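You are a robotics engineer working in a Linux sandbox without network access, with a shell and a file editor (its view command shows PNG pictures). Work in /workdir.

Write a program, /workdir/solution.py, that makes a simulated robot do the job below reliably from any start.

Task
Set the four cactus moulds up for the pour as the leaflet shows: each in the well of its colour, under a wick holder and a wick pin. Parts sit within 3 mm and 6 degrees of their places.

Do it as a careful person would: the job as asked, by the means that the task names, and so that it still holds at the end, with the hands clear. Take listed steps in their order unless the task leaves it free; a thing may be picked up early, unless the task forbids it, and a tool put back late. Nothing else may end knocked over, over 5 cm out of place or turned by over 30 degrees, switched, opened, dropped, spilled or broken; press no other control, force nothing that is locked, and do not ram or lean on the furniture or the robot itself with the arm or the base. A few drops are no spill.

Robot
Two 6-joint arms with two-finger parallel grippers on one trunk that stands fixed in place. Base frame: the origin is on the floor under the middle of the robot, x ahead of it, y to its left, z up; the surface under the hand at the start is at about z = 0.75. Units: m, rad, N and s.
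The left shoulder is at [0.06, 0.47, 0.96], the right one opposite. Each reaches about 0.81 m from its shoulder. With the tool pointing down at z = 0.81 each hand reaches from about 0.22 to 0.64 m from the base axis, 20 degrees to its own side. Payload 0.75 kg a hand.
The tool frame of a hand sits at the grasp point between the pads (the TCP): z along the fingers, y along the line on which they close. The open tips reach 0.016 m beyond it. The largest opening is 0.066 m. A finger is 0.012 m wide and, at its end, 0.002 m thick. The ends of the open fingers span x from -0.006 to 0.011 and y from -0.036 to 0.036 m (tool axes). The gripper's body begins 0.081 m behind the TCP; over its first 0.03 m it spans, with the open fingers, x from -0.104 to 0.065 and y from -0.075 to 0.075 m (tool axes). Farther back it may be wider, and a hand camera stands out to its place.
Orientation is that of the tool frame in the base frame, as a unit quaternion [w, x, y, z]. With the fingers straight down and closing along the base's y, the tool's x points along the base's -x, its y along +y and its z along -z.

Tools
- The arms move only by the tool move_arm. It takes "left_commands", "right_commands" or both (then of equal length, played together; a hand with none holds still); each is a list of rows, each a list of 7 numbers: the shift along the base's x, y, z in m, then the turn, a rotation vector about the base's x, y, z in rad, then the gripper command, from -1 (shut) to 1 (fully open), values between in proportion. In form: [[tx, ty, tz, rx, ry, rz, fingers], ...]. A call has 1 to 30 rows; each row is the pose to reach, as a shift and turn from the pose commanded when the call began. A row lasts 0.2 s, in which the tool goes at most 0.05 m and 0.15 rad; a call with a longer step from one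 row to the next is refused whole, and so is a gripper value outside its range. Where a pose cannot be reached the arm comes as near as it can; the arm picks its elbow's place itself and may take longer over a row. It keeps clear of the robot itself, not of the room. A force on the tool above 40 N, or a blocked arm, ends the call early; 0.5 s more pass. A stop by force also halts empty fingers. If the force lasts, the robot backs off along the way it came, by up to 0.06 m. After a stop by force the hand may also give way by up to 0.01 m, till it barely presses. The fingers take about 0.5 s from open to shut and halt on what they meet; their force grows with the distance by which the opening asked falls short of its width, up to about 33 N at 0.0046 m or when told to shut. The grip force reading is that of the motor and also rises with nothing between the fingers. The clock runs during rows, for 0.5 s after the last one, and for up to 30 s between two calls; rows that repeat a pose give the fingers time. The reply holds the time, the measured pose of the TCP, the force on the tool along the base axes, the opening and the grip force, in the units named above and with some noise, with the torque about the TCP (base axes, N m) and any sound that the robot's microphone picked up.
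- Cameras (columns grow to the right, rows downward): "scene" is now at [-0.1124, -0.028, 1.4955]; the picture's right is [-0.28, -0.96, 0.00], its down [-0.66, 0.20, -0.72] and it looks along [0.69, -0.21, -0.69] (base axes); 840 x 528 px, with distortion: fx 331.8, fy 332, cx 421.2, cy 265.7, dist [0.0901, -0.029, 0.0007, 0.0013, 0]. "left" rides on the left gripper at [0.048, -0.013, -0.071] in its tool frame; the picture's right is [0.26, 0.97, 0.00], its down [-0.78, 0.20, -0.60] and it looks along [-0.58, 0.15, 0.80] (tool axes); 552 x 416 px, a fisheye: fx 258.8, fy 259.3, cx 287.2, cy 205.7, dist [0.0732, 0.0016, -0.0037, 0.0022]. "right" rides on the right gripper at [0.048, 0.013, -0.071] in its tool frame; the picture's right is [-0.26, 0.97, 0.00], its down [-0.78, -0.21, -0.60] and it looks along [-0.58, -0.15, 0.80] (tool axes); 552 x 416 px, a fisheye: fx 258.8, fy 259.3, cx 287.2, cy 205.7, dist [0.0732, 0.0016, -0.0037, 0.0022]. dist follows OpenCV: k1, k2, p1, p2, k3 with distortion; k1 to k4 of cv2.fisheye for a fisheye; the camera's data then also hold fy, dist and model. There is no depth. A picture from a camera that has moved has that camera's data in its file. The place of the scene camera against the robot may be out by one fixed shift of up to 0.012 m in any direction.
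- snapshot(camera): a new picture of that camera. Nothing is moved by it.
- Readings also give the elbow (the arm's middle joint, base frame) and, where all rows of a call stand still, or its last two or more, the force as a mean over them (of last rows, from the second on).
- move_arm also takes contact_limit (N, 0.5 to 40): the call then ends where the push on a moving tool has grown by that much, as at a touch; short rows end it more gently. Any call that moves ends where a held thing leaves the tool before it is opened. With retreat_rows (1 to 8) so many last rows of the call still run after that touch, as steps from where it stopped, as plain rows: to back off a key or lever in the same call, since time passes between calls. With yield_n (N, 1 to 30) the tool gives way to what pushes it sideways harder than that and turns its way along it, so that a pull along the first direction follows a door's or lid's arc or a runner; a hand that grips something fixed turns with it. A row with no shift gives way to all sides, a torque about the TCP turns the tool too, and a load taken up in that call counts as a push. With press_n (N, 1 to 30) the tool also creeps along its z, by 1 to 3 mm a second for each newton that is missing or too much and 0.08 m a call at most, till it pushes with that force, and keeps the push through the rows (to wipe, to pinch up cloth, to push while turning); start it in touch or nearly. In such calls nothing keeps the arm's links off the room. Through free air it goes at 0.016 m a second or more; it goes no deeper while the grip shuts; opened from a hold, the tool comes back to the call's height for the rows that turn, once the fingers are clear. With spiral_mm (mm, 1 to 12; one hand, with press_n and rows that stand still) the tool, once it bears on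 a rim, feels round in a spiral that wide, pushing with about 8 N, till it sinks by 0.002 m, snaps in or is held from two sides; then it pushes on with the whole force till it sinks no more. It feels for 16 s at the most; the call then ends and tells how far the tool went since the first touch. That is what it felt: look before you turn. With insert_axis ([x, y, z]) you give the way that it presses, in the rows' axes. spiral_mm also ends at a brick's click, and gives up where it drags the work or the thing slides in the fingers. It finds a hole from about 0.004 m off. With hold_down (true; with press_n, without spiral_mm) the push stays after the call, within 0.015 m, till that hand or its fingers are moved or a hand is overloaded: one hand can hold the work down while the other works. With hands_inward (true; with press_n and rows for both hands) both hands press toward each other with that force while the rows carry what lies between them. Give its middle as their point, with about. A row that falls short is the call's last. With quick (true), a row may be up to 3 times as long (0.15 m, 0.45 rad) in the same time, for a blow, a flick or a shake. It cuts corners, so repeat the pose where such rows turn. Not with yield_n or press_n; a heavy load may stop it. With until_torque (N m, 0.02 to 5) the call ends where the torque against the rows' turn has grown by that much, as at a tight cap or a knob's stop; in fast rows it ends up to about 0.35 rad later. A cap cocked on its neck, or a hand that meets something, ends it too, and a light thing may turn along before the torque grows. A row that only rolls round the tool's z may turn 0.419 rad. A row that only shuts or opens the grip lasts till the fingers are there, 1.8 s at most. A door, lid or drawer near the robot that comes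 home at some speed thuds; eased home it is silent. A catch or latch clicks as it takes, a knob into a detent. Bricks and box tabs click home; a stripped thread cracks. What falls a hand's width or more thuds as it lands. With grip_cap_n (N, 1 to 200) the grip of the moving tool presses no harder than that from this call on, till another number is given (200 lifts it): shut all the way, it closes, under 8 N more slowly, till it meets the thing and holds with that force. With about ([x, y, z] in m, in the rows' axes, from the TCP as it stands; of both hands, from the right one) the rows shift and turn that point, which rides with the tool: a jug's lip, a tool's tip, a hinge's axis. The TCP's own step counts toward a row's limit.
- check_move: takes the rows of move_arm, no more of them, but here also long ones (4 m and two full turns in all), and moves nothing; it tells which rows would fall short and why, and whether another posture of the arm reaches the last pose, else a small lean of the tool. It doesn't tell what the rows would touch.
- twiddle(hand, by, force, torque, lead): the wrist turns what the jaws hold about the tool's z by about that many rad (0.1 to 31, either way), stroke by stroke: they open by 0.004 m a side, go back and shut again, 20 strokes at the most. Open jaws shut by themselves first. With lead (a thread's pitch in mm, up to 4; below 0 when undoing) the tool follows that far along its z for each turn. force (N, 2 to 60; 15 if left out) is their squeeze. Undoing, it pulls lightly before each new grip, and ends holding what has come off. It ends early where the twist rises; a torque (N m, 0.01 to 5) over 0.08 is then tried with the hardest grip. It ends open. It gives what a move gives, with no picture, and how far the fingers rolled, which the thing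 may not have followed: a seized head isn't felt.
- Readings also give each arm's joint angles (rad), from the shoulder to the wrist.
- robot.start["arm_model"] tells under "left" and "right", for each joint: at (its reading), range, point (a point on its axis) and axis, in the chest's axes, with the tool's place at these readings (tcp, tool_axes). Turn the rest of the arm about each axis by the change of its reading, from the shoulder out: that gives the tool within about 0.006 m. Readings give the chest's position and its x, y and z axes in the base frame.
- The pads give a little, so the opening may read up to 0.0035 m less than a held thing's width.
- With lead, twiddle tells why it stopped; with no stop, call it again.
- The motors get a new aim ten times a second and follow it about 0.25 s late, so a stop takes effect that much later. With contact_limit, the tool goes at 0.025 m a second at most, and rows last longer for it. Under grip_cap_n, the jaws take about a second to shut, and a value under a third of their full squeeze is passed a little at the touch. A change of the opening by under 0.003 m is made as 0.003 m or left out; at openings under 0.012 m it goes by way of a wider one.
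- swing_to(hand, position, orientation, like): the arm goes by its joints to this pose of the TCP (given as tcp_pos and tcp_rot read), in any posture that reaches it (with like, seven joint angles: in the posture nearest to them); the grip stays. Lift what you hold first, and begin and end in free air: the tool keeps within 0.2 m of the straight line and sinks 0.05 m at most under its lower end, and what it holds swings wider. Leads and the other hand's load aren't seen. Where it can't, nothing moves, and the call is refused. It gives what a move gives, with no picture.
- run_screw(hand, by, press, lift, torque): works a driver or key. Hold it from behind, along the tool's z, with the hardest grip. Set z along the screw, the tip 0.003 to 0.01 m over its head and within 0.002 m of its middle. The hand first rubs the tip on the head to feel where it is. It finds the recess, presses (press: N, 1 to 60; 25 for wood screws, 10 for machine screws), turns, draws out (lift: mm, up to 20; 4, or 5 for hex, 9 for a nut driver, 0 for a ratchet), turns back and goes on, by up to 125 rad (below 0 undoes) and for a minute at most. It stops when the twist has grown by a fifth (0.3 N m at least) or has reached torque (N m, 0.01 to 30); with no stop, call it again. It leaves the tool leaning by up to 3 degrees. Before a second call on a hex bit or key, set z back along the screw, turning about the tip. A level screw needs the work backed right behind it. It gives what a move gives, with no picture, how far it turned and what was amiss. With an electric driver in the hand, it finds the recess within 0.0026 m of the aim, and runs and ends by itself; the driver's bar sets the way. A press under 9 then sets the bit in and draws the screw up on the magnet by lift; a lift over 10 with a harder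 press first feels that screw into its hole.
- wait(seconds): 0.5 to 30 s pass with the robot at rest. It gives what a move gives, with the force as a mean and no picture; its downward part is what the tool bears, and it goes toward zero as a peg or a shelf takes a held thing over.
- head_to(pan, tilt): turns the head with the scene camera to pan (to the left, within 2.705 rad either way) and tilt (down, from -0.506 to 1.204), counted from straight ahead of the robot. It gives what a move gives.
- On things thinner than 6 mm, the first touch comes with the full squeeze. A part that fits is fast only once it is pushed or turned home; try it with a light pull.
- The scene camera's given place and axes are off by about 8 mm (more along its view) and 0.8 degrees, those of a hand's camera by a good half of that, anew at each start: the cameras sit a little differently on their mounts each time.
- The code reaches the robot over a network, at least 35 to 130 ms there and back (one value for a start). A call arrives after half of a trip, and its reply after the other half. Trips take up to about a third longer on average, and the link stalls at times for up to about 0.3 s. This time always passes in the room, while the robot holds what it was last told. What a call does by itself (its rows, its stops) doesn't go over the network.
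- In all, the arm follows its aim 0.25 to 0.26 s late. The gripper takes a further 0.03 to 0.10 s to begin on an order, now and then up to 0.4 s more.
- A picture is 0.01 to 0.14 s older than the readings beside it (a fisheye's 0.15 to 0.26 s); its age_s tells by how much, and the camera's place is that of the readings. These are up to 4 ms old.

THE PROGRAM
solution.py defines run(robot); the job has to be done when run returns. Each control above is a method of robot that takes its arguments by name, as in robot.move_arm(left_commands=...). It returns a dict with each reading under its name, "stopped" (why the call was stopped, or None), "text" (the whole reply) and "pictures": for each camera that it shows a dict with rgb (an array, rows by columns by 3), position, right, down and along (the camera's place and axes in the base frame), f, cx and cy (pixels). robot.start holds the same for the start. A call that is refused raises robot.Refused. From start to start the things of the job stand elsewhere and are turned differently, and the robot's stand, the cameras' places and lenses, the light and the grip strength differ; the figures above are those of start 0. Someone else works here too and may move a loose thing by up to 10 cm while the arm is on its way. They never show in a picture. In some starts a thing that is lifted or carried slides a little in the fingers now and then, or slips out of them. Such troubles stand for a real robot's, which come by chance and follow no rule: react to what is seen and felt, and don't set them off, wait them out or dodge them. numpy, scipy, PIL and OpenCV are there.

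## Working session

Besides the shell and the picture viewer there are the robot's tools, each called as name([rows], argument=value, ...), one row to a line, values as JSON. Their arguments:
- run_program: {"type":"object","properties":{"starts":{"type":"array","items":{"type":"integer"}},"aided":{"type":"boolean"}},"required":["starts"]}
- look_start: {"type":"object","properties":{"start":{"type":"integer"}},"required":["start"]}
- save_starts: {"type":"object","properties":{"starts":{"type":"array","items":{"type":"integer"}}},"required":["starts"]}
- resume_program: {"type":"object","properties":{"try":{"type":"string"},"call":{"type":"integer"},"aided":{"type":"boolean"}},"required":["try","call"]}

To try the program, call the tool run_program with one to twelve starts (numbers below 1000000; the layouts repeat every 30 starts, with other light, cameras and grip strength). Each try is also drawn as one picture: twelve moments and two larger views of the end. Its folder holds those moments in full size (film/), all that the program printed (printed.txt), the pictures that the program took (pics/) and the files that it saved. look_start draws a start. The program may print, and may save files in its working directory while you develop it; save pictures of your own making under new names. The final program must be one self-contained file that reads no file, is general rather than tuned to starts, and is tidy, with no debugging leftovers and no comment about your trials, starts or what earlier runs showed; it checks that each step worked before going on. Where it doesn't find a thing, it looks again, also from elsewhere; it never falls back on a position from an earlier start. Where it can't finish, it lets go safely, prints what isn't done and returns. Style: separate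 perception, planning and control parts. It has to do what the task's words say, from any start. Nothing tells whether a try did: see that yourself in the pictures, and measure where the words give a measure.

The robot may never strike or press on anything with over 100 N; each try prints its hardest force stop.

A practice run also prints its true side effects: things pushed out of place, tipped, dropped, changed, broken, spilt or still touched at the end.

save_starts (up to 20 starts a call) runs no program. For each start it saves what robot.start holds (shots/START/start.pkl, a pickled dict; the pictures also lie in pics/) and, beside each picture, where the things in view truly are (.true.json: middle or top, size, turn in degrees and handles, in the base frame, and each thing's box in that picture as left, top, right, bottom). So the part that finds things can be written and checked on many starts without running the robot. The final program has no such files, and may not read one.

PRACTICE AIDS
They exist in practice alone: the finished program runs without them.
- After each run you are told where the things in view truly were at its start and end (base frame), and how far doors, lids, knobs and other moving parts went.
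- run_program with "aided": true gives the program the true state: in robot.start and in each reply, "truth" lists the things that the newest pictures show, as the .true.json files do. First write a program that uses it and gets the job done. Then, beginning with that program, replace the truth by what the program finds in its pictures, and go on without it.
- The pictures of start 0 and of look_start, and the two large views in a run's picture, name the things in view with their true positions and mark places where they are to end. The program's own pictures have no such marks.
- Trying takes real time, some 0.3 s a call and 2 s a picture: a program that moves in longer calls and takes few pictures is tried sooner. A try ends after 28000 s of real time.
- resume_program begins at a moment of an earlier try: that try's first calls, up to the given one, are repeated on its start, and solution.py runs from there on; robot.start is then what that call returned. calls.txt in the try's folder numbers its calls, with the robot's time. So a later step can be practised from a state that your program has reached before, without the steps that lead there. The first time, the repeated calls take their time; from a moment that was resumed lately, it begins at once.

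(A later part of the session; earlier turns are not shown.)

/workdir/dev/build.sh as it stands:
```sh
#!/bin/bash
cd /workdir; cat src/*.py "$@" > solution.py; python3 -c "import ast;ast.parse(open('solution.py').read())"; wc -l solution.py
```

```bash
cd /workdir; cat src/60_job*
```

```text
# ============================================================================= the job

class Job:
    HEAD_POSES = ((-0.15, 0.95), (0.3, 0.85), (-0.6, 0.85))     # pan and tilt
    PREPARATIONS, LEGS_PER_SEAT, INSPECTIONS, APPROACHES, SEARCHES = 3, 14, 5, 10, 3

    def __init__(self, robot):
        self.robot, self.scene = robot, Scene()
        self.eyes = Eyes(robot, self.scene)
        self.arms = [Arm(robot, side) for side in ("left", "right")]
        self.busy = None            # the arm that is out over the board
        self.last = None            # the part that was handled last
        self.searches = Counter()   # how often each lost part has been searched for in vain
        self.ready = False          # whether the kit is found and the arms are calibrated
        self.upset = False          # whether the last step went wrong

    @property
    def load(self):
        return self.busy and self.busy.load

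    # ---- getting about

    def park_pose(self, arm):
        return pose(DOWN, [0.3, np.copysign(0.52, arm.kinematics.shoulder[1]), 1.03])

    def use(self, arm):
        """Makes room for this arm."""
        if self.busy is not arm:
            self.park()
        self.busy = arm

    def park(self):
        """Draws the busy arm back; with a part in its hand it remains the busy one."""
        if self.busy:
            self.travel(self.busy, self.park_pose(self.busy))
            self.busy.swing(self.park_pose(self.busy))
            self.busy = self.busy if self.load else None

    def travel(self, arm, goal):
        for run in plan_route(self.scene, arm, goal):
            if len(run) > 1 or np.linalg.norm((run[0] - arm.tool)[:3, 3]) > 4 * MM:
                arm.follow(run)

    def go_to_see(self, point, distance, unlike=()):
        """Brings the hand that suits best to where it sees this point; gives its arm, or None if neither can."""
        views = [(*plan_view(self.scene, arm, point, distance, unlike), arm) for arm in self.arms]
        tool, cost, arm = min(views, key=lambda view: view[1] - (view[2] is self.busy))
        if not np.isfinite(cost):
            return None
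        self.use(arm)
        self.travel(arm, tool)
        arm.open(Fingers.WIDEST)
        return arm

    # ---- looking

    def look(self, arm, expected=None):
        """A look with a hand's camera, which has to show the kit, and the expected part, where they are believed to be."""
        sight = self.eyes.look(arm) or self.eyes.look(arm)
        if sight is None or self.scene.stand in sight.absent:
            raise Mishap(f"the {arm.side} camera doesn't show the kit where it should be")
        missed = [body for body in self.scene.parts if body in sight.absent or body is expected and sight.shares.get(body, 0) < 0.5]
        for part in missed:
            self.scene.lose(part)
        if missed:
            raise Mishap("a part isn't where it was")
        return sight

    def wide_sights(self, part):
        """Looks in which a lost part may show: at its last place, from the head, then all over the board and round it."""
        points = list(flat_grid(self.scene.board.at, (0.07, 0.4), 0.133))
        if part.at is not None:
            last = transform(part.at, part.shape.middle)
            points = [last, None] + sorted(points, key=lambda point: np.linalg.norm(point - last))
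        for point in points:
            if point is None:
                self.park()
                sight = self.eyes.survey()
            else:
                arm = self.go_to_see(point, 0.22)
                sight = arm and self.eyes.look(arm)
            if sight:
                yield sight

    def examine(self, part, point):
        """Looks at a point from close by and from two sides; tells whether that has found a lost part."""
        sights = []
        for _ in range(2):
            arm = self.go_to_see(point, 0.16, [sight.camera[:3, 3] for sight in sights])
            if arm is None:
                return False
            sights.append(self.look(arm))
        return self.scene.find(part, sights)

    def search(self, part):
        """Searches for a lost part till a close look has found it, or there is nowhere else to look."""
        tried = []
        for sight in self.wide_sights(part):
            for point in self.scene.hints(part, sight):
                if all(np.linalg.norm(point - other) > 25 * MM for other in tried):
                    tried.append(point)
                    if self.examine(part, point):
                        self.searches[part] = 0
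                        return self.scene.accept(part)
        self.searches[part] += 1

    def inspect(self):
        """Looks at every well from close by, with empty hands; a part that isn't seated after all is a mishap."""
        self.set_down()
        for colour in COLOURS:
            arm = self.go_to_see(transform(self.scene.seat_pose(Seat(Holder, colour)), Z * 10 * MM), 0.15)
            if arm is not None:
                shares = self.look(arm).shares
                for seat, part in list(self.scene.seated.items()):
                    if seat.colour == colour and shares.get(part, 1) < 0.35:
                        self.scene.lose(part)
                        raise Mishap(f"the {colour} well isn't as it was left")

    # ---- getting ready

    def prepare(self):
        for arm in self.arms:
            arm.swing(self.park_pose(arm))
        self.busy = None
        for pan, tilt in self.HEAD_POSES:
            self.robot.head_to(pan=pan, tilt=tilt)
            sight = self.eyes.survey()
            if sight:
                break
        else:
            raise Mishap("the stand isn't to be seen")
        for part in list(self.scene.lost):
            if self.scene.find(part, [sight]) and not upright(part.at):
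                self.scene.lose(part)
        for arm in self.arms[::-1]:
            self.calibrate(arm)

    def calibrate(self, arm):
        """Learns afresh where the arm truly is, from a wide view of the kit."""
        self.use(arm)
        side, mount = np.sign(arm.kinematics.shoulder[1]), arm.calibration.mount
        for x, y in ((-0.06, 0.16), (-0.1, 0.1), (-0.03, 0.22), (-0.12, 0.2), (-0.04, 0.06)):
            arm.calibration = Calibration(arm.kinematics, mount)
            tool, cost = plan_view(self.scene, arm, transform(self.scene.stand.at, [x, side * y, 0.02]), 0.22)
            if np.isfinite(cost):
                self.travel(arm, tool)
                view = self.eyes.picture(arm.side)
                sight = (self.ready or self.eyes.find_mount(arm, view)) and self.eyes.look(arm, view)
                if sight and min(sight.shares.get(self.scene.stand, 0), sight.shares.get(self.scene.board, 1) + 0.1) > 0.65:
                    return
        raise Mishap(f"the {arm.side} camera can't be matched to the kit")

    # ---- picking up

    def pick(self, arm, part, grasp):
        shape, handling = part.shape, HANDLING[type(part.shape)]
        self.travel(arm, shifted(part.at @ grasp, Z * 45 * MM))
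        arm.open(shape.WIDTH + APPROACH_ROOM)
        self.look(arm, part)
        if self.scene.accept(part):
            return
        arm.move(shifted(part.at @ grasp, Z * 17 * MM))
        self.look(arm, part)
        for attempt in range(4):
            arm.move(part.at @ grasp, gently=True)
            self.look(arm)
            error = (arm.tool - part.at @ grasp)[:3, 3] / (1 + 0.25 * attempt)
            if np.linalg.norm(error[:2]) < 2 * MM and abs(error[2]) < 1.4 * MM:
                break
            arm.move(shifted(part.at @ grasp, Z * 8 * MM))
        else:
            raise Mishap("the hand doesn't come to the part")
        arm.shut(handling.grip)
        if not -7 * MM < arm.width - shape.WIDTH < 3 * MM:
            arm.open(shape.WIDTH + APPROACH_ROOM)
            self.scene.lose(part)
            raise Mishap("the grasp missed")
        at = inverse(arm.tool) @ part.at
        at[1, 3] -= transform(at, Z * handling.pinch)[1]
        arm.load, part.at = Load(part, at, arm.width), None
        if not isinstance(shape, Pin) and self.look(arm).shares[arm.load] > 0.55:
            self.eyes.gauge_load(arm, arm.load.origin)
        axis = arm.load.origin[:3, 2]
        out = axis if isinstance(shape, Pin) and 5 * DEG < angle_between(axis, Z) < 50 * DEG else Z
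        arm.move(within_reach(arm, shifted(arm.tool, out * (handling.entry + 12 * MM))), gently=True, free=False)
        self.look(arm)

    def fetch(self, seat):
        """Picks up a part for this seat; gives the pose at which to put it down for another grasp, if it needs one."""
        scene = self.scene
        for part in list(scene.lost):
            needed = part in scene.suited(seat) and set(scene.suited(seat)) <= set(scene.lost)
            if self.searches[part] < (self.SEARCHES if needed else 1):
                self.search(part)
        if seat in scene.seated:
            return None
        goal = scene.seat_pose(seat)
        parts = [part for part in scene.suited(seat) if part not in scene.lost]
        for part in sorted(parts, key=lambda part: (part is not self.last, np.linalg.norm((part.at - goal)[:3, 3]))):
            leg = plan_leg(scene, self.arms, part, goal)
            if leg is not None:
                self.last = part
                self.use(leg.arm)
                self.pick(leg.arm, part, leg.grasp)
                return leg.stop
        for part in parts:
            scene.lose(part)
        raise Mishap("no part for it can be found and grasped")

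    # ---- putting down

    def place(self, arm, where, entry):
        """Lowers the held part to the pose where(), which it enters at that height, and lets it go.

        It goes down by stages.  Where it isn't lined up, or catches, it rises for a new approach.
        """
        load, shape = arm.load, arm.load.shape
        before, inside = HANDLING[type(shape)].play
        stages = [(entry + 3 * MM, before), (entry - 6 * MM, inside)] if entry else []

        def lower(height, play=np.inf):
            """Tells whether the part has come down to this height, lined up within play."""
            arm.move(shifted(where() @ option, Z * height) @ inverse(load.at), gently=True, free=height > entry + 2.5 * MM)
            if height < entry:
                self.scene.jostle()
            if self.look(arm).shares[load] < 0.3:
                raise Mishap("the held part doesn't show where it should")
            sideways, upward, tilt = misfit(shape, arm.tool @ load.at, where())
            return sideways < play and upward < height + 2.7 * MM and tilt < 3 * DEG

        for attempt in range(self.APPROACHES):
            plan = plan_placing(self.scene, arm, [where()], entry)
            if plan is None:
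                raise Mishap("the part has come to sit too badly in the fingers")
            _, option, gap = plan
            if attempt == 0:
                self.travel(arm, shifted(where() @ option, Z * (entry + 22 * MM)) @ inverse(load.at))
            self.look(arm)
            lower(entry + 9 * MM + gap * (not entry))
            if all(lower(height, play * (1 + 0.1 * attempt)) for height, play in stages):
                gap = (plan_placing(self.scene, arm, [where()], entry) or plan)[2]
                if lower(gap):
                    return self.release(arm, where() @ option)
            upward = misfit(shape, arm.tool @ load.at, where())[1]
            arm.move(within_reach(arm, shifted(arm.tool, Z * (entry + 16 * MM - upward))), gently=True, free=False)
        raise Mishap("the part doesn't go in")

    def release(self, arm, goal):
        """Lets the held part go over the goal pose, draws back and sees where it has come to rest."""
        part, arm.load = arm.load.part, None
        part.at, part.doubt = goal, level_doubt(goal, [1.5, 1.5, 3], [1.5, 1.5, 1.5])
        arm.open(part.shape.WIDTH + RELEASE_ROOM)
        arm.move(within_reach(arm, shifted(arm.tool, Z * 30 * MM)), gently=True)
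        sight = self.look(arm, part)
        if not self.scene.accept(part):
            self.scene.settle(part, sight)

    def set_down(self, stop=None):
        """Puts the held part down: at the stop, or else back where it was, or else on any free place."""
        arm, load, scene = self.busy, self.load, self.scene
        if load is None:
            return
        free = free_places(scene, load.shape, room(scene), rests(load.shape)[:2])
        free = sorted(free, key=lambda at: np.linalg.norm((at - arm.tool)[:2, 3]))
        back = [load.origin] if load.tries < 3 and angle_between(load.origin[:3, 2], Z) < 3 * DEG else []
        for places in ([] if stop is None else [stop], back, free[:len(free) // 4], free):
            sunk = len(places) == 1 and room(scene).depth(places[0][None], np.vstack(load.shape.pieces), 0)[0] > 5 * MM
            entry = HANDLING[type(load.shape)].entry * sunk
            plan = plan_placing(scene, arm, places, entry)
            if plan is not None:
                return self.place(arm, lambda: plan[0], entry)
        raise Mishap("there is nowhere to put the part down")

    def let_go(self):
        """The last resort: lowers the held part to just over whatever lies under it, and opens the hand."""
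        arm = self.busy
        if arm.load:
            lift = lift_needed(room(self.scene), arm.tool[None], arm.width, 2 * MM, arm.load)[0]
            arm.move(shifted(arm.tool, Z * min(lift, 0)), gently=True, free=False)
            self.give_up_load(arm)
            arm.open(Fingers.WIDEST)

    def give_up_load(self, arm):
        """Counts the part that was in this hand as lost, last seen on whatever lies under the hand."""
        part, at, arm.load = arm.load.part, arm.tool @ arm.load.at, None
        part.at = shifted(at, Z * room(self.scene).depth(at[None], part.shape.points, 0)[0])
        self.scene.lose(part)

    # ---- the whole of it

    def advance(self, seat):
        """Brings a part one leg nearer to this seat."""
        stop = None if self.load else self.fetch(seat)
        arm, entry = self.busy, HANDLING[seat.kind].entry
        if self.load:
            arm.load.tries += 1
            if (stop is None and arm.load.tries < 3 and arm.load.part in self.scene.suited(seat)
                    and plan_placing(self.scene, arm, [self.scene.seat_pose(seat)], entry)):
                self.place(arm, lambda: self.scene.seat_pose(seat), entry)
            else:
                self.set_down(stop)

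    def recover(self):
        """After a mishap: draws the hand up and finds out how things stand."""
        scene, arm, sight = self.scene, self.busy, None
        scene.jostle()
        if arm:
            if arm.dropped:
                self.give_up_load(arm)
            arm.move(plan_rise(scene, arm, 0 if arm.load else 30 * MM), gently=True, free=False)
            arm.swing(arm.aim)
            if not arm.load:
                arm.open(Fingers.WIDEST)
            sight = self.eyes.look(arm)
        if sight is None or scene.stand in sight.absent:
            self.park()
            self.eyes.survey()
        if arm and sight is None:
            self.calibrate(arm)

    def attempt(self, step, *arguments):
        """Takes a step, after clearing up if the last one went wrong; tells whether it went well."""
        try:
            if self.upset and self.ready:
                self.recover()
            self.upset = False
            step(*arguments)
        except Exception as trouble:
            print(f"{step.__name__}: {trouble}")
            self.upset = True
        return not self.upset

    def next_seat(self, legs):
        return next((seat for seat in SEATS if seat not in self.scene.seated and legs[seat] < self.LEGS_PER_SEAT
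                     and all(other in self.scene.seated for other in below(seat))), None)

    def work(self):
        """Fills the seats in their order, as far as it can, and inspects them; tells whether the inspection went well."""
        self.ready = any(self.attempt(self.prepare) for _ in range(self.PREPARATIONS))
        legs = Counter()
        while self.ready and legs[None] < self.INSPECTIONS:
            seat = self.next_seat(legs)
            legs[seat] += 1
            if seat is not None:
                self.attempt(self.advance, seat)
            elif self.attempt(self.inspect) and self.next_seat(legs) is None:
                return True
        return False

    def finish(self, inspected):
        """Leaves the hands empty and clear, and tells what isn't done."""
        for step in (self.set_down, self.set_down, self.let_go):
            if self.load:
                self.attempt(step)
        if not any(self.attempt(self.park) for _ in range(2)):
            print("not done: the hands are not drawn back")
        for seat in SEATS:
            if seat not in self.scene.seated:
                print(f"not done: the {seat.kind.__name__.lower()} at the {seat.colour} well")
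        if not inspected:
            print("not done: the last check of the wells")


def run(robot):
    job = Job(robot)
    job.finish(job.work())
```

```bash
cd /workdir; cat dev/hook.py dev/x3.py dev/ed.py dev/t5.py dev/drops.py
```

```text
# ---- development hook
import pickle, time, traceback
_LOG = []
_run = run


class _Spy:
    def __init__(self, robot):
        self._robot, self.start, self.Refused, self.n, self.truth = robot, robot.start, robot.Refused, 0, None

    def __getattr__(self, name):
        f = getattr(self._robot, name)

        def call(**kw):
            r = f(**kw)
            self.n += 1
            e = {k: v for k, v in r.items() if k not in ("pictures", "arm_model")}
            if name == "snapshot":
                e["pic"] = {k: v for k, v in r["pictures"][kw["camera"]].items() if k != "rgb"}
            _LOG.append(dict(ev="call", n=self.n, name=name, kw=kw, reply=e))
            return r
        return call


def _state(b):
    return None if b is None else (None if b.at is None else b.at.copy(), None if b.doubt is None else b.doubt.copy())


def _wrap(cls, name, before=None, after=None):
    f = getattr(cls, name)

    def g(self, *a, **k):
        e = dict(ev=name, n0=_SPY.n)
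        if before:
            e.update(before(self, *a, **k))
        _LOG.append(e)
        t = time.process_time()
        try:
            r = f(self, *a, **k)
        except Exception as x:
            e["error"] = repr(x)
            if not isinstance(x, Mishap) and not hasattr(x, "noted"):
                x.noted = True
                _LOG.append(dict(ev="mishap", n=_SPY.n, text=traceback.format_exc()[-900:]))
            raise
        finally:
            e["n"], e["cpu"] = _SPY.n, time.process_time() - t
        if after:
            e.update(after(self, r, *a, **k))
        return r
    g.__name__ = name
    setattr(cls, name, g)


def _all(scene):
    return [scene.board, scene.stand] + scene.parts


def _scene(s):
    B = _all(s)
    return dict(bodies=[_state(b) for b in B], lost=[B.index(b) for b in s.lost], seated={(k.kind.__name__, k.colour): B.index(b) for k, b in s.seated.items()})


def _pre_look(self, arm, *a, **k):
    c = arm.calibration
    return dict(side=arm.side, joints=arm.joints.copy(), width=arm.width, mount=c.mount.copy(), prior=c.camera(arm.joints), bodies0=[_state(b) for b in _all(self.scene)],
                lost=[_all(self.scene).index(b) for b in self.scene.lost], load0=_state(arm.load), squash=arm.load and getattr(arm.load.shape, 'points', None), held=_all(self.scene).index(arm.load.part) if arm.load else None)


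def _post_look(self, r, arm, *a, **k):
    B = _all(self.scene)
    return dict(camera=r and r.camera, tool=arm.tool, bodies=[_state(b) for b in B], load=_state(arm.load), cal=arm.calibration.state.copy(), bias=arm.load and arm.load.bias,
                shares=r and {(B.index(b) if b in B else "load"): s for b, s in r.shares.items()})


_wrap(Eyes, "look", _pre_look, _post_look)
_wrap(Arm, "follow", lambda s, tools, gently=False, free=True: dict(side=s.side, start=s.tool, target=list(tools)[-1], gently=gently, free=free, q0=s.joints.copy()),
      lambda s, r, *a, **k: dict(tool=s.tool, aim=s.aim.copy(), corr=s.softness.correction.copy(), drag=s.softness.way.copy(), q=s.joints.copy()))
_wrap(Job, "pick", lambda s, arm, part, grasp: dict(side=arm.side, part=_all(s.scene).index(part), at=part.at.copy(), grasp=grasp))
_wrap(Job, "place", lambda s, arm, where, *a, **k: dict(side=arm.side, goal=where()))
_wrap(Job, "advance", lambda s, seat: dict(seat=(seat.kind.__name__, seat.colour)))
_wrap(Scene, "hints", lambda s, part, *a: dict(part=_all(s).index(part)), lambda s, r, *a: dict(points=r))
_wrap(Scene, "find", lambda s, part, *a, **k: dict(part=_all(s).index(part), state=_scene(s)), lambda s, r, part, *a, **k: dict(found=part not in s.lost, at=_state(part)))
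_wrap(Scene, "accept", lambda s, part: dict(part=_all(s).index(part), at=inverse(s.stand.at) @ part.at), lambda s, r, part: dict(ok=r))
_wrap(Job, "recover")
_wrap(Job, "prepare")
_wrap(Job, "set_down")
_wrap(Job, "park")
_wrap(Job, "examine", lambda s, part, point: dict(point=point))
_wrap(Job, "calibrate")
_wrap(Job, "inspect")
_wrap(Job, "search")
_wrap(Eyes, "survey", None, lambda s, r: dict(ok=r is not None, camera=r and r.camera, head=s.head, bodies=[_state(b) for b in _all(s.scene)]))
_wrap(Eyes, "find_mount", None, lambda s, r, arm, view: dict(ok=r, mount=arm.calibration.mount))
_mishap_init = Mishap.__init__


def _noted(self, *a):
    _LOG.append(dict(ev="mishap", n=_SPY.n, text=a[0]))
    _mishap_init(self, *a)


Mishap.__init__ = _noted


def run(robot):
    global _SPY
    _SPY = _Spy(robot)
    _LOG.append(dict(ev="start", truth=robot.start.get("truth"), model=robot.start["arm_model"]))
    t = time.process_time()
    import builtins
    said = []

    def short(*a):
        text = " ".join(map(str, a))
        said.append(text)
        if len(said) <= 14 or text.startswith("not done"):
            builtins.print(_SPY.n, text[:70].replace("the ", ""))
    globals()["print"] = short
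    try:
        _run(_SPY)
    except Exception:
        builtins.print(traceback.format_exc()[-600:])
    builtins.print("calls", _SPY.n, "cpu %.0f" % (time.process_time() - t), "mishaps", sum(e["ev"] == "mishap" for e in _LOG))
    pickle.dump(_LOG, open("log.pkl", "wb"))


# ---- experiment: injected drops
DROP = {Mould: 0.1, Holder: 0.15, Pin: 0.6}
MAXDROPS = 5


class _Dropper:
    def __init__(self, robot):
        self._r, self.start, self.Refused = robot, robot.start, robot.Refused
        self.rng = np.random.default_rng(int(abs(robot.start["right_tcp_pos"][0]) * 1e4 + abs(robot.start["left_force"][0]) * 1e3))
        self.load, self.left, self.drops = None, None, 0

    def __getattr__(self, name):
        return getattr(self._r, name)

    def move_arm(self, **kw):
        job, rng = self.job, self.rng
        if job.load is not self.load:
            self.load, self.left = job.load, None
            if job.load and self.drops < MAXDROPS and rng.random() < DROP[type(job.load.shape)]:
                self.left = int(rng.integers(8, 48))
        key = "left_commands" if "left_commands" in kw else "right_commands"
        rows = np.array(kw[key])
        if self.left is None or not job.load or rows[0, 6] > -1:
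            return self._r.move_arm(**kw)
        if self.left >= len(rows):
            self.left -= len(rows)
            return self._r.move_arm(**kw)
        rows = rows[:self.left + 3].copy()
        rows[self.left:, 6] = min(1, 2 * (job.busy.width + 0.014) / 0.066 - 1)
        self.left, self.drops = None, self.drops + 1
        reply = self._r.move_arm(**{key: rows.tolist()})
        aim = job.busy.aim
        aim = pose(turn(rows[-1, 3:6]) @ aim[:3, :3], aim[:3, 3] + rows[-1, :3])
        now = job.busy.read_pose(reply)
        row = [*(now - aim)[:3, 3], *turn_vector(now[:3, :3] @ aim[:3, :3].T), -1]
        reply = dict(self._r.move_arm(**{key: [row] * 6}))
        reply["stopped"] = "DROP " + type(job.load.shape).__name__
        return reply


def run(robot):
    robot = _Dropper(robot)
    robot.job = job = Job(robot)
    job.finish(job.work())
def sub(f,a,b):
    f='/workdir/src/'+[x for x in __import__('os').listdir('/workdir/src') if x.startswith(str(f))][0]
    s=open(f).read(); assert s.count(a)==1,(f,s.count(a),a); open(f,'w').write(s.replace(a,b))
def between(f,a,z,b):
    f='/workdir/src/'+[x for x in __import__('os').listdir('/workdir/src') if x.startswith(str(f))][0]
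    s=open(f).read(); assert s.count(a)==1,(f,s.count(a),a); i=s.index(a); j=s.index(z,i+1) if z else len(s); open(f,'w').write(s[:i]+b+s[j:])
# offline: redo the logged two-view finds
exec(open('/workdir/dev/t4.py').read().split('\nif __name__')[0])
def truths(C,n,S,shape):
    key={Mould:'cactus mould',Holder:'holder',Pin:'pin'}[type(shape)]
    return [(np.array(t['centre'])-S,t['tilt']) for k in range(max(1,n-12),n+1) for t in C[k]['reply'].get('truth',[]) if t['name'].endswith(key)]
if __name__=='__main__':
  for a in sys.argv[1:]:
    r,*only=a.split(':'); d,L=load(r); C=calls(L); S=standS(C); looks=[]
    for e in L:
        if e['ev']=='look' and e.get('camera') is not None: looks.append(e)
        if e['ev']=='find' and e['n']>8 and (not only or str(e['n']) in only):
            st=e['state']; sc,B=sceneof(st['bodies'],st['lost'],st['seated']); part=B[e['part']]; sights=[sightof(d,C,l) for l in looks[-2:]]
            t=time.time(); F=sc.sightings(part,sights); T=truths(C,e['n'],S,part.shape); out=[]
            for f in F[:2]:
                c=transform(inverse(sc.stand.at)@f.at,Z*part.shape.HEIGHT/2); m=min([(np.linalg.norm(c-p),tl) for p,tl in T]+[(9,0)])
                hs=' h'+'/'.join('%d'%(100*head_support(s,transform(f.at,[Pin.middle]))[0]) for s in sights) if isinstance(part.shape,Pin) else ''
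                out.append('%s %d/%d s%.0f%s E%.0f t%d'%(desc(sc,part.shape,f.at),f.matched,f.sought,f.score,hs,m[0]*1e3,m[1]))
            print(r[-2:],e['n'],NAMES[e['part']],' ; '.join(out) or '-','%.0fs'%(time.time()-t),flush=True)
# lists events round lost parts, with the truth of whatever is out of its usual places
exec(open('/workdir/dev/an.py').read().split('\nif __name__')[0])
def odd(C,n,S):
    while n>0 and not C[n]['reply'].get('truth'): n-=1
    out=[]
    for t in C[n]['reply'].get('truth',[]):
        k={'cactus mould':'M','wick holder':'H','wick pin':'P'}.get(' '.join(t['name'].split()[-2:]))
        if not k or t['name']=='cactus mould': continue
        c=(np.array(t['centre'])-S)*1e3
        home=[(0,y,z) for y in(-120,-40,40,120) for z in(28,51,40)]+[(0,-210-40*i,14.5) for i in range(4)]+[(-130,-170-50*i,33) for i in range(4)]+[(x,y,20) for x in(0,-100) for y in(217,305)]
        if np.linalg.norm(home-c,axis=1).min()>3.5 or t['tilt']>3: out.append(k+f1(c)+'t%d y%d'%(t['tilt'],t['yaw']))
    return ' '.join(out)
def standS(C): return np.array([*[t for c in C.values() for t in c['reply'].get('truth',[]) if t['name']=='mould stand'][0]['centre'][:2],.759])
if __name__=='__main__':
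    d,L=load(sys.argv[1]); C=calls(L); S=standS(C); n0,n1=(list(map(int,sys.argv[2:]))+[0,1e9][len(sys.argv)-2:])[:2]; last=None
    for e in L:
        n=e.get('n',0)
        if e['ev'] in('look','survey') and e.get('bodies') and e['bodies'][1][0] is not None: ST=e['bodies'][1][0]
        if not max(n0,7)<=n<=n1: continue
        if e['ev']=='mishap': print(n,'MISHAP',e['text'][-300:])
        elif e['ev']=='find':
            s=''
            if e['found']:
                T=inverse(ST)@e['at'][0]; s=f1(transform(T,[0,0,SH[e['part']].HEIGHT/2])*1e3)+'t%d z%d x%d'%(angle_between(T[:3,2],Z)/DEG,heading(T[:3,2])/DEG,heading(T[:3,0])/DEG)
            o=odd(C,n,S); print(n,'  find',NAMES[e['part']],s or '-','| '+o if o!=last else ''); last=o
        elif e['ev']=='hints': print(n,'  hints',NAMES[e['part']],C[n]['kw'].get('camera'),*[f1(transform(inverse(ST),p)*1e3).replace('.0','') for p in np.round(e.get('points',[]),3)])
        elif e['ev']=='pick': print(e['n0'],'pick',NAMES[e['part']],e['side'],'tilt %d'%(angle_between(e['at'][:3,2],Z)/DEG),'lean %d'%(np.arccos(-(e['at']@e['grasp'])[2,2])/DEG))
        elif e['ev']=='place': print(e['n0'],'place',f1((inverse(ST)@e['goal'])[:3,3]*1e3),'tilt %d'%(angle_between(e['goal'][:3,2],Z)/DEG))
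        elif e['ev'] in('calibrate','set_down','inspect'): print(e['n0'],'#',e['ev'])
```

```bash
cd /workdir; dev/build.sh; grep -c "_Dropper\|_Spy" solution.py; cat dev/t4.py; sed -n 1,200p dev/an.py
```

```text
2090 solution.py
0
# offline: two-view finding of dropped pins in logged looks
exec(open('/workdir/dev/drops.py').read().split('\nif __name__')[0])
def sightof(d,C,e):
    f=Body(Fingers(e['width']),inverse(e['mount'])); R=[f]
    if e['load']: R+=carried([Body(heldshape(e),e['load'][0])],f.at)
    return Sight(viewof(d,C,e['n']),e['camera'],R)
def sceneof(bodies,lost,seated=None):
    sc=Scene(); B=[sc.board,sc.stand]+sc.parts
    for b,s in zip(B,bodies): b.at,b.doubt=s
    sc.lost=[B[k] for k in lost]
    if seated is None:
        for p in sc.parts:
            if p.at is not None and p not in sc.lost: sc.accept(p)
    else:
        for (k,c),i in seated.items(): s=Seat(eval(k),c); sc.seated[s]=B[i]; sc.on_stand[s]=inverse(sc.stand.at)@B[i].at
    return sc,B
def desc(sc,shape,at):
    T=inverse(sc.stand.at)@at; return f1(transform(T,[0,0,shape.HEIGHT/2])*1e3)+'t%d z%d'%(angle_between(T[:3,2],Z)/DEG,heading(T[:3,2])/DEG)
if __name__=='__main__':
  rng=np.random.default_rng(0)
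  for r in sys.argv[1:]:
    d,L=load(r); C=calls(L); S=standS(C); got=[]
    for e in L:
        if e['ev']=='look' and e.get('camera') is not None:
            for t in C[e['n']]['reply'].get('truth',[]):
                if t['name']=='wick pin' and t['tilt']>8 and t['centre'][2]<.81:
                    c=np.array(t['centre'])-S; p=transform(e['bodies'][1][0],c+(Z*.022 if t['tilt']<45 else 0)); s=sightof(d,C,e); q=transform(inverse(e['camera']),p)
                    if .11<np.linalg.norm(q)<.24 and s.view.shows(s.view.project(q),40) and not covered(s,p[None],[])[0]: got.append((e,s,c,p,t['tilt']))
    pairs=[(a,b) for a in got for b in got if np.linalg.norm(a[2]-b[2])<.002 and angle_between(a[1].camera[:3,3]-a[3],b[1].camera[:3,3]-b[3])>18*DEG]
    print(r,len(got),len(pairs))
    for k in rng.permutation(len(pairs))[:8]:
        a,b=pairs[k]; e=b[0]; sc,B=sceneof(e['bodies'],e['lost'])
        part=min(sc.parts[8:],key=lambda p:(p not in sc.lost,1 if p.at is None else np.linalg.norm(transform(p.at,Z*.03)-b[3]))); sc.lose(part)
        for p in sc.parts[8:]:
            if p.at is not None and np.linalg.norm(transform(p.at,Z*.052)-b[3])<.012: sc.lose(p)
        t=time.time(); H=sc.black_spots(a[1]); F=sc.sightings(part,[a[1],b[1]])
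        print(a[0]['n'],b[0]['n'],'true',f1(a[2]*1e3),a[4],'hints',[int(1e3*np.linalg.norm(h-a[3])) for h in H],'|',' ; '.join(desc(sc,part.shape,f.at)+' %d/%d %.0f'%(f.matched,f.sought,f.score) for f in F[:3]),'t%.1f'%(time.time()-t),flush=True)
import os
exec(open('/workdir/dev/lib.py').read())
NAMES=['board','stand','Mpu','Mye','Mbl','Mpi','H0','H1','H2','H3','P0','P1','P2','P3']
def rundir(a): return sorted(glob.glob(f'/workdir/runs/{a}*'))[0]
def load(a):
    d=rundir(a); L=pickle.load(open(d+'/log.pkl','rb')); return d,L
def shapes():
    s=Scene(); return [b.shape for b in [s.board,s.stand]+s.parts]
SH=shapes()
def calls(L): return {e['n']:e for e in L if e['ev']=='call'}
def viewof(d,C,n):
    while C[n]['name']!='snapshot': n-=1
    c=C[n]; F=sorted((f for f in glob.glob(d+'/pics/*.png') if '/000_' not in f),key=lambda f:int(f.split('/')[-1].split('_')[0])); ns=[k for k in sorted(C) if C[k]['name']=='snapshot']; f=F[ns.index(n)-len(ns)]
    return View(dict(c['reply']['pic'],rgb=cv2.imread(f)[...,::-1]))
def heldshape(e):
    s=SH[e['held']]
    return s.squeezed(e['load0'][0][1,:3],e['width']+.001) if isinstance(s,Mould) else s
def drawlook(d,C,e,scale=1.5):
    v=viewof(d,C,e['n']); cam=e['camera'] if e.get('camera') is not None else e['prior'][0]
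    B=[Body(s,b[0]) for k,(s,b) in enumerate(zip(SH,e['bodies'])) if b[0] is not None and k not in e.get('lost',())]; tool=cam@inverse(e['mount'])
    if e['load']: B.append(Body(heldshape(e),tool@(e['bias'] if e.get('bias') is not None else np.eye(4))@e['load'][0]))
    return overlay(v,cam,B,[Body(Fingers(e['width']),tool)],scale)
def f1(v): return '['+' '.join('%.1f'%x for x in np.ravel(v))+']'
def truthof(C,e,T):
    tr=C[e['n']]['reply'].get('truth')
    if not tr: return None
    S=[t for t in tr if t['name']=='mould stand'] or [t for c in C.values() for t in c['reply'].get('truth',[]) if t['name']=='mould stand']; S=np.array([*S[0]['centre'][:2],.759])
    sh=SH[e['held']]; m=transform(inverse(e['bodies'][1][0])@T,[0,0,sh.HEIGHT/2]); key={Mould:'cactus mould',Holder:'holder',Pin:'pin'}[type(sh)]
    c=[(np.linalg.norm(np.array(t['centre'])-S-m),k) for k,t in enumerate(tr) if t['name'].endswith(key)]
    if not c: return None
    t=tr[min(c)[1]]; return (m-(np.array(t['centre'])-S))*1e3,t['tilt']
def show(a,n0=0,n1=1e9):
    d,L=load(a); C=calls(L); goal=None
    for e in L:
        n=e.get('n0',e.get('n',0))
        if e['ev']=='look' and e.get('bodies'): ST=e['bodies'][1][0]
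        if e['ev']=='place': goal=inverse(ST)@e['goal']
        if not n0<=n<=n1: continue
        ev=e['ev']
        if ev=='follow':
            if 'tool' not in e: print(n,'follow',e.get('error')); continue
            r=C[e['n']]['reply']; h=e['side']
            print(e['n'],' mv',h[0],'g' if e['gently'] else ' ','F' if e['free'] else ' ',f1((e['target']-e['start'])[:3,3]*1e3),'err',f1((e['tool']-e['target'])[:3,3]*1e3),'%.1f°'%(np.linalg.norm(change_between(e['tool'],e['target'])[:3])/DEG),'w %.1f'%(r[h+'_gripper_width']*1e3),'F',f1(r[h+'_force']))
        elif ev=='look':
            if e.get('camera') is None: print(e['n'],'LOOK FAILED'); continue
            t0=e['prior'][0]@inverse(e['mount']); s=' '.join('%s:%d'%(k if k=='load' else NAMES[k],100*v) for k,v in e['shares'].items() if k in(0,1,'load') or v<0.6)
            x=''
            if e['load']:
                T=e['tool']@e['load'][0]; x='dload '+f1(change_between(e['load0'][0],e['load'][0])*SC)
                st=e['bodies'][1][0]; Tl=inverse(st)@T; x='dload '+f1(change_between(inverse(e['load0'][0]),inverse(e['load'][0]))*SC)
                if goal is not None: x+=' togoal '+f1((Tl-goal)[:3,3]*1e3)+' tilt %.1f'%(angle_between(T[:3,2],Z)/DEG)
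                tr=truthof(C,e,T)
                if tr: x+=' E'+f1(tr[0])+' t%d'%tr[1]
            print(e['n'],'look',f1((e['tool']-t0)[:3,3]*1e3),'%.1f°'%(np.linalg.norm(change_between(e['tool'],t0)[:3])/DEG),s,x)
        elif ev=='call':
            if e['name'] not in('move_arm','snapshot') or e['reply'].get('stopped'): print(n,e['name'],e['reply'].get('stopped'))
            elif 'grip_cap_n' in e['kw']: h='left' if 'left_commands' in e['kw'] else 'right'; print(n,'shut w %.1f f %.1f'%(e['reply'][h+'_gripper_width']*1e3,e['reply'][h+'_gripper_force']))
        elif ev=='mishap': print(n,'MISHAP',e['text'])
        elif ev=='advance': print('=====',e['seat']); goal=None
        elif ev=='pick': print('--- pick',NAMES[e['part']],e['side'],f1(e['at'][:3,3]*1e3),'lean %d'%(np.arccos(-(e['at']@e['grasp'])[2,2])/DEG))
        elif ev=='place': print('--- place',f1(goal[:3,3]*1e3))
        elif ev=='find' and n>6: print(n,'find',NAMES[e['part']],e.get('found'),e.get('found') and f1(e['at'][0][:3,3]*1e3)+f1(e['at'][0][:3,2]*10))
        elif ev=='accept':
            if abs(e['at'][0,3])<.02 and abs(e['at'][1,3])<.14: print(n,'accept',NAMES[e['part']],e['ok'],f1(e['at'][:3,3]*1e3),'tilt %.1f'%(angle_between(e['at'][:3,2],Z)/DEG))
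        elif ev in('recover','inspect','search','survey','examine','calibrate','set_down'): print(n,'#',ev,e.get('ok',''))
        elif ev=='find_mount': print(n,'mount',e['ok'],f1(e['mount'][:3,3]*1e3))
def pics(a,ns,cols=2,scale=1.5,out='v/a.png',raw=False):
    d,L=load(a); C=calls(L); ims=[]
    for n in ns:
        e=[e for e in L if e['ev']=='look' and e['n']==n]
        ims.append(drawlook(d,C,e[0],scale) if e and not raw else dots(viewof(d,C,n),[],scale))
    mont(ims,'/workdir/'+out,cols,1,ns)
if __name__=='__main__':
    a=sys.argv
    if a[1]=='show': show(a[2],*map(int,a[3:]))
    if a[1] in('pics','raw'): pics(a[2],list(map(int,a[5:])),int(a[3]),float(a[4]),raw=a[1]=='raw')
```

run_program(starts=[134,142,145])

```text
start 134: the program ran to its end; ended at 1019 s after 613 calls; force stops 0; side effects: none; picture: runs/022_start134/film.png
truly, at the start (base frame, m): pink cactus mould middle [0.515, 0.185, 0.779], turned -90.0 degrees; three-hole wick holder middle [0.515, -0.33, 0.773], turned -90.0 degrees; wick pin middle [0.385, -0.29, 0.792], turned -90.0 degrees; blue cactus mould middle [0.415, 0.185, 0.779], turned -90.0 degrees; three-hole wick holder middle [0.515, -0.37, 0.773], turned -90.0 degrees; wick pin middle [0.385, -0.34, 0.792], turned -90.0 degrees; yellow cactus mould middle [0.515, 0.097, 0.779], turned -90.0 degrees; three-hole wick holder middle [0.515, -0.41, 0.773], turned -90.0 degrees; wick pin middle [0.385, -0.39, 0.792], turned -90.0 degrees; purple cactus mould middle [0.415, 0.097, 0.779], turned -90.0 degrees; three-hole wick holder middle [0.515, -0.45, 0.773], turned -90.0 degrees; wick pin middle [0.385, -0.44, 0.792], turned -90.0 degrees; cactus mould board middle [0.455, -0.12, 0.778],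 turned -90.0 degrees; mould stand middle [0.515, -0.12, 0.789], turned -90.0 degrees; seven-cup succulent mould middle [0.661, -0.163, 0.836], turned -80.0 degrees; round candle glass middle [0.66, 0.16, 0.773], turned -90.0 degrees
truly, at the end (base frame, m): pink cactus mould middle [0.516, 0.0, 0.787], turned -90.0 degrees; three-hole wick holder middle [0.516, 0.001, 0.81], turned -90.0 degrees; wick pin middle [0.516, 0.001, 0.799], turned -91.0 degrees; blue cactus mould middle [0.516, -0.079, 0.787], turned -90.0 degrees; three-hole wick holder middle [0.515, -0.08, 0.81], turned -90.0 degrees; wick pin middle [0.516, -0.079, 0.799], turned -91.0 degrees; yellow cactus mould middle [0.516, -0.16, 0.787], turned -90.0 degrees; three-hole wick holder middle [0.515, -0.16, 0.81], turned -90.0 degrees; wick pin middle [0.515, -0.16, 0.799], turned -88.0 degrees; purple cactus mould middle [0.515, -0.239, 0.787], turned -157.0 degrees; three-hole wick holder middle [0.515, -0.239, 0.81], turned -90.0 degrees; wick pin middle [0.515, -0.239, 0.799], turned -92.0 degrees; small flower mould middle [0.635, -0.633, 0.756], turned -65.0 degrees
truly, parts that move: kitchen scale tare button slides from 0 (shut) to 2 (open) mm: -0 at the start, -0 to -0 on the way, -0 at the end; heat dial turns from 0 (shut) to 252 (open) degrees: 0 at the start, 0 to 0 on the way, 0 at the end; tool case lid turns from 0 (shut) to 100 (open) degrees: -0 at the start, -0 to -0 on the way, -0 at the end
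advance: a part isn't where it was
advance: a part isn't where it was
advance: a part isn't where it was
advance: the part has come to sit too badly in the fingers

start 142: the program ran to its end; ended at 909 s after 542 calls; force stops 0; side effects: none; picture: runs/022_start142/film.png
truly, at the start (base frame, m): pink cactus mould middle [0.465, 0.285, 0.779], turned -90.0 degrees; three-hole wick holder middle [0.465, -0.23, 0.773], turned -90.0 degrees; wick pin middle [0.335, -0.19, 0.792], turned -90.0 degrees; blue cactus mould middle [0.365, 0.285, 0.779], turned -90.0 degrees; three-hole wick holder middle [0.465, -0.27, 0.773], turned -90.0 degrees; wick pin middle [0.335, -0.24, 0.792], turned -90.0 degrees; yellow cactus mould middle [0.465, 0.197, 0.779], turned -90.0 degrees; three-hole wick holder middle [0.465, -0.31, 0.773], turned -90.0 degrees; wick pin middle [0.335, -0.29, 0.792], turned -90.0 degrees; purple cactus mould middle [0.365, 0.197, 0.779], turned -90.0 degrees; three-hole wick holder middle [0.465, -0.35, 0.773], turned -90.0 degrees; wick pin middle [0.335, -0.34, 0.792], turned -90.0 degrees; cactus mould middle [0.588, -0.588, 0.769], turned -90.0 degrees; small flower mould middle [0.585, -0.533, 0.756], turned -65.0 degrees; heat dial middle [0.628, -0.634, 0.778], turned to 0.0 degrees (shut 0.0, open 252.0); steel cup hook middle [0.6, -0.667, 0.752], turned -90.0 degrees
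truly, at the end (base frame, m): pink cactus mould middle [0.466, 0.1, 0.787], turned -91.0 degrees; three-hole wick holder middle [0.465, 0.1, 0.81], turned -90.0 degrees; wick pin middle [0.465, 0.099, 0.799], turned 59.0 degrees; blue cactus mould middle [0.466, 0.02, 0.787], turned -90.0 degrees; three-hole wick holder middle [0.465, 0.02, 0.81], turned -90.0 degrees; wick pin middle [0.465, 0.019, 0.799], turned -88.0 degrees; yellow cactus mould middle [0.465, -0.059, 0.787], turned -90.0 degrees; three-hole wick holder middle [0.465, -0.06, 0.81], turned -90.0 degrees; wick pin middle [0.465, -0.06, 0.799], turned -91.0 degrees; purple cactus mould middle [0.466, -0.14, 0.787], turned 0.0 degrees; three-hole wick holder middle [0.466, -0.14, 0.81], turned -90.0 degrees; wick pin middle [0.466, -0.141, 0.799], turned -87.0 degrees; cactus mould middle [0.588, -0.588, 0.769], turned -90.0 degrees; small flower mould middle [0.585, -0.533, 0.756], turned -65.0 degrees; brown mailer box middle [0.602, 0.4, 0.763], turned -88.0 degrees; flat daisy mould middle [0.623, -0.461, 0.755], turned -77.0 degrees
truly, parts that move: heat dial turns from 0 (shut) to 252 (open) degrees: 0 at the start, 0 to 0 on the way, 0 at the end; kitchen scale tare button slides from 0 (shut) to 2 (open) mm: -0 at the start, -0 to -0 on the way, -0 at the end; tool case lid turns from 0 (shut) to 100 (open) degrees: -0 at the start, -0 to -0 on the way, -0 at the end
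advance: a part isn't where it was

start 145: the program ran to its end; ended at 821 s after 492 calls; force stops 0; side effects: none; picture: runs/022_start145/film.png
truly, at the start (base frame, m): pink cactus mould middle [0.515, 0.085, 0.779], turned -90.0 degrees; three-hole wick holder middle [0.515, -0.43, 0.773], turned -90.0 degrees; wick pin middle [0.385, -0.39, 0.792], turned -90.0 degrees; blue cactus mould middle [0.415, 0.085, 0.779], turned -90.0 degrees; three-hole wick holder middle [0.515, -0.47, 0.773], turned -90.0 degrees; wick pin middle [0.385, -0.44, 0.792], turned -90.0 degrees; yellow cactus mould middle [0.515, -0.003, 0.779], turned -90.0 degrees; three-hole wick holder middle [0.515, -0.51, 0.773], turned -90.0 degrees; wick pin middle [0.385, -0.49, 0.792], turned -90.0 degrees; purple cactus mould middle [0.415, -0.003, 0.779], turned -90.0 degrees; three-hole wick holder middle [0.515, -0.55, 0.773], turned -90.0 degrees; wick pin middle [0.385, -0.54, 0.792], turned -90.0 degrees; cactus mould board middle [0.455, -0.22, 0.778], turned -90.0 degrees; mould stand middle [0.515, -0.22, 0.789], turned -90.0 degrees; seven-cup succulent mould middle [0.661, -0.263, 0.836], turned -80.0 degrees; kitchen scale tare button middle [0.639, -0.13, 0.769], slid to -0.0 (shut 0.0, open 0.002)
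truly, at the end (base frame, m): pink cactus mould middle [0.516, -0.1, 0.787], turned -89.0 degrees; three-hole wick holder middle [0.515, -0.1, 0.81], turned -90.0 degrees; wick pin middle [0.515, -0.1, 0.799], turned -91.0 degrees; blue cactus mould middle [0.515, -0.181, 0.787], turned -91.0 degrees; three-hole wick holder middle [0.515, -0.18, 0.81], turned -90.0 degrees; wick pin middle [0.515, -0.18, 0.799], turned -91.0 degrees; yellow cactus mould middle [0.515, -0.26, 0.787], turned -90.0 degrees; three-hole wick holder middle [0.515, -0.26, 0.81], turned -90.0 degrees; wick pin middle [0.515, -0.26, 0.799], turned -92.0 degrees; purple cactus mould middle [0.516, -0.34, 0.787], turned -90.0 degrees; three-hole wick holder middle [0.515, -0.34, 0.81], turned -90.0 degrees; wick pin middle [0.516, -0.34, 0.799], turned -91.0 degrees; cactus mould board middle [0.455, -0.22, 0.778], turned -90.0 degrees; mould stand middle [0.515, -0.22, 0.789], turned -90.0 degrees
truly, parts that move: kitchen scale tare button slides from 0 (shut) to 2 (open) mm: -0 at the start, -0 to -0 on the way, -0 at the end; tool case lid turns from 0 (shut) to 100 (open) degrees: -0 at the start, -0 to -0 on the way, -0 at the end
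```

```bash
cd /workdir; cp solution.py /tmp/sol_022.py; dev/build.sh dev/hook.py; cat runs/022_start134/printed.txt | head; python3 dev/drops.py 021_start37 | head -20
```

```text
2217 solution.py
advance: a part isn't where it was
advance: a part isn't where it was
advance: a part isn't where it was
advance: the part has come to sit too badly in the fingers
6 # calibrate
12 pick Mpu right tilt 0 lean 30
25 place [0.0 -120.0 8.0] tilt 0
43 pick Mye left tilt 0 lean 30
54 place [0.0 -40.0 8.0] tilt 0
82 pick Mbl left tilt 0 lean 16
95 place [-0.0 40.0 8.0] tilt 0
110 pick Mpi left tilt 0 lean 7
115 MISHAP a part isn't where it was
122   hints Mpi left
125   hints Mpi scene [-69.3 319.6 19.9] [-70.3 318.5 20.9]
134   find Mpi [-68.8 319.7 19.9]t0 z100 x-4 | M[-70.0 319.0 20.0]t0 y-94
134 pick Mpi left tilt 0 lean 8
145 place [-0.0 120.0 8.0] tilt 0
163 pick H2 right tilt 0 lean 26
174 place [-0.0 120.0 49.0] tilt 0
214 pick H3 right tilt 0 lean 7
226 place [0.0 40.0 49.0] tilt 0
252 pick H0 right tilt 0 lean 8
264 place [0.0 -40.0 49.0] tilt 0
```

run_program(starts=[134,142], aided=true)

```text
start 134: the program ran to its end; ended at 1079 s after 653 calls; force stops 0; side effects: none; picture: runs/023_start134/film.png
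truly, at the start (base frame, m): pink cactus mould middle [0.515, 0.185, 0.779], turned -90.0 degrees; three-hole wick holder middle [0.515, -0.33, 0.773], turned -90.0 degrees; wick pin middle [0.385, -0.29, 0.792], turned -90.0 degrees; blue cactus mould middle [0.415, 0.185, 0.779], turned -90.0 degrees; three-hole wick holder middle [0.515, -0.37, 0.773], turned -90.0 degrees; wick pin middle [0.385, -0.34, 0.792], turned -90.0 degrees; yellow cactus mould middle [0.515, 0.097, 0.779], turned -90.0 degrees; three-hole wick holder middle [0.515, -0.41, 0.773], turned -90.0 degrees; wick pin middle [0.385, -0.39, 0.792], turned -90.0 degrees; purple cactus mould middle [0.415, 0.097, 0.779], turned -90.0 degrees; three-hole wick holder middle [0.515, -0.45, 0.773], turned -90.0 degrees; wick pin middle [0.385, -0.44, 0.792], turned -90.0 degrees; cactus mould board middle [0.455, -0.12, 0.778], turned -90.0 degrees; mould stand middle [0.515, -0.12, 0.789], turned -90.0 degrees; seven-cup succulent mould middle [0.661, -0.163, 0.836], turned -80.0 degrees; round candle glass middle [0.66, 0.16, 0.773], turned -90.0 degrees
truly, at the end (base frame, m): pink cactus mould middle [0.516, -0.001, 0.787], turned -90.0 degrees; three-hole wick holder middle [0.515, -0.001, 0.81], turned -90.0 degrees; wick pin middle [0.515, -0.001, 0.799], turned -88.0 degrees; blue cactus mould middle [0.514, -0.08, 0.787], turned -90.0 degrees; three-hole wick holder middle [0.515, -0.081, 0.81], turned -90.0 degrees; wick pin middle [0.514, -0.081, 0.799], turned -90.0 degrees; yellow cactus mould middle [0.514, -0.16, 0.787], turned 23.0 degrees; three-hole wick holder middle [0.514, -0.16, 0.81], turned -90.0 degrees; wick pin middle [0.514, -0.16, 0.799], turned -90.0 degrees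; purple cactus mould middle [0.516, -0.24, 0.787], turned -158.0 degrees; three-hole wick holder middle [0.514, -0.24, 0.81], turned -90.0 degrees; wick pin middle [0.514, -0.241, 0.799], turned -86.0 degrees; small flower mould middle [0.635, -0.633, 0.756], turned -65.0 degrees
truly, parts that move: kitchen scale tare button slides from 0 (shut) to 2 (open) mm: -0 at the start, -0 to -0 on the way, -0 at the end; tool case lid turns from 0 (shut) to 100 (open) degrees: -0 at the start, -0 to -0 on the way, -0 at the end
17 advance: a part isn't where it was
91 advance: a part isn't where it was
409 advance: a part isn't where it was
calls 653 cpu 97 mishaps 3

start 142: the program ran to its end; ended at 884 s after 529 calls; force stops 0; side effects: none; picture: runs/023_start142/film.png
truly, at the start (base frame, m): pink cactus mould middle [0.465, 0.285, 0.779], turned -90.0 degrees; three-hole wick holder middle [0.465, -0.23, 0.773], turned -90.0 degrees; wick pin middle [0.335, -0.19, 0.792], turned -90.0 degrees; blue cactus mould middle [0.365, 0.285, 0.779], turned -90.0 degrees; three-hole wick holder middle [0.465, -0.27, 0.773], turned -90.0 degrees; wick pin middle [0.335, -0.24, 0.792], turned -90.0 degrees; yellow cactus mould middle [0.465, 0.197, 0.779], turned -90.0 degrees; three-hole wick holder middle [0.465, -0.31, 0.773], turned -90.0 degrees; wick pin middle [0.335, -0.29, 0.792], turned -90.0 degrees; purple cactus mould middle [0.365, 0.197, 0.779], turned -90.0 degrees; three-hole wick holder middle [0.465, -0.35, 0.773], turned -90.0 degrees; wick pin middle [0.335, -0.34, 0.792], turned -90.0 degrees; cactus mould middle [0.588, -0.588, 0.769], turned -90.0 degrees; small flower mould middle [0.585, -0.533, 0.756], turned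 -65.0 degrees; heat dial middle [0.628, -0.634, 0.778], turned to 0.0 degrees (shut 0.0, open 252.0); steel cup hook middle [0.6, -0.667, 0.752], turned -90.0 degrees
truly, at the end (base frame, m): pink cactus mould middle [0.465, 0.1, 0.787], turned -90.0 degrees; three-hole wick holder middle [0.465, 0.099, 0.81], turned -90.0 degrees; wick pin middle [0.465, 0.1, 0.799], turned 63.0 degrees; blue cactus mould middle [0.465, 0.019, 0.787], turned -90.0 degrees; three-hole wick holder middle [0.465, 0.02, 0.81], turned -90.0 degrees; wick pin middle [0.465, 0.019, 0.799], turned -90.0 degrees; yellow cactus mould middle [0.466, -0.06, 0.787], turned -90.0 degrees; three-hole wick holder middle [0.465, -0.061, 0.81], turned -90.0 degrees; wick pin middle [0.465, -0.061, 0.799], turned -90.0 degrees; purple cactus mould middle [0.465, -0.14, 0.787], turned -90.0 degrees; three-hole wick holder middle [0.465, -0.141, 0.81], turned -90.0 degrees; wick pin middle [0.465, -0.141, 0.799], turned -89.0 degrees; cactus mould middle [0.588, -0.588, 0.769], turned -90.0 degrees; small flower mould middle [0.585, -0.533, 0.756], turned -65.0 degrees; brown mailer box middle [0.602, 0.4, 0.763], turned -88.0 degrees; flat daisy mould middle [0.623, -0.461, 0.755], turned -77.0 degrees
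truly, parts that move: heat dial turns from 0 (shut) to 252 (open) degrees: 0 at the start, 0 to 0 on the way, 0 at the end; kitchen scale tare button slides from 0 (shut) to 2 (open) mm: -0 at the start, -0 to -0 on the way, -0 at the end; tool case lid turns from 0 (shut) to 100 (open) degrees: -0 at the start, -0 to -0 on the way, -0 at the end
207 advance: a part isn't where it was
calls 529 cpu 66 mishaps 1
```

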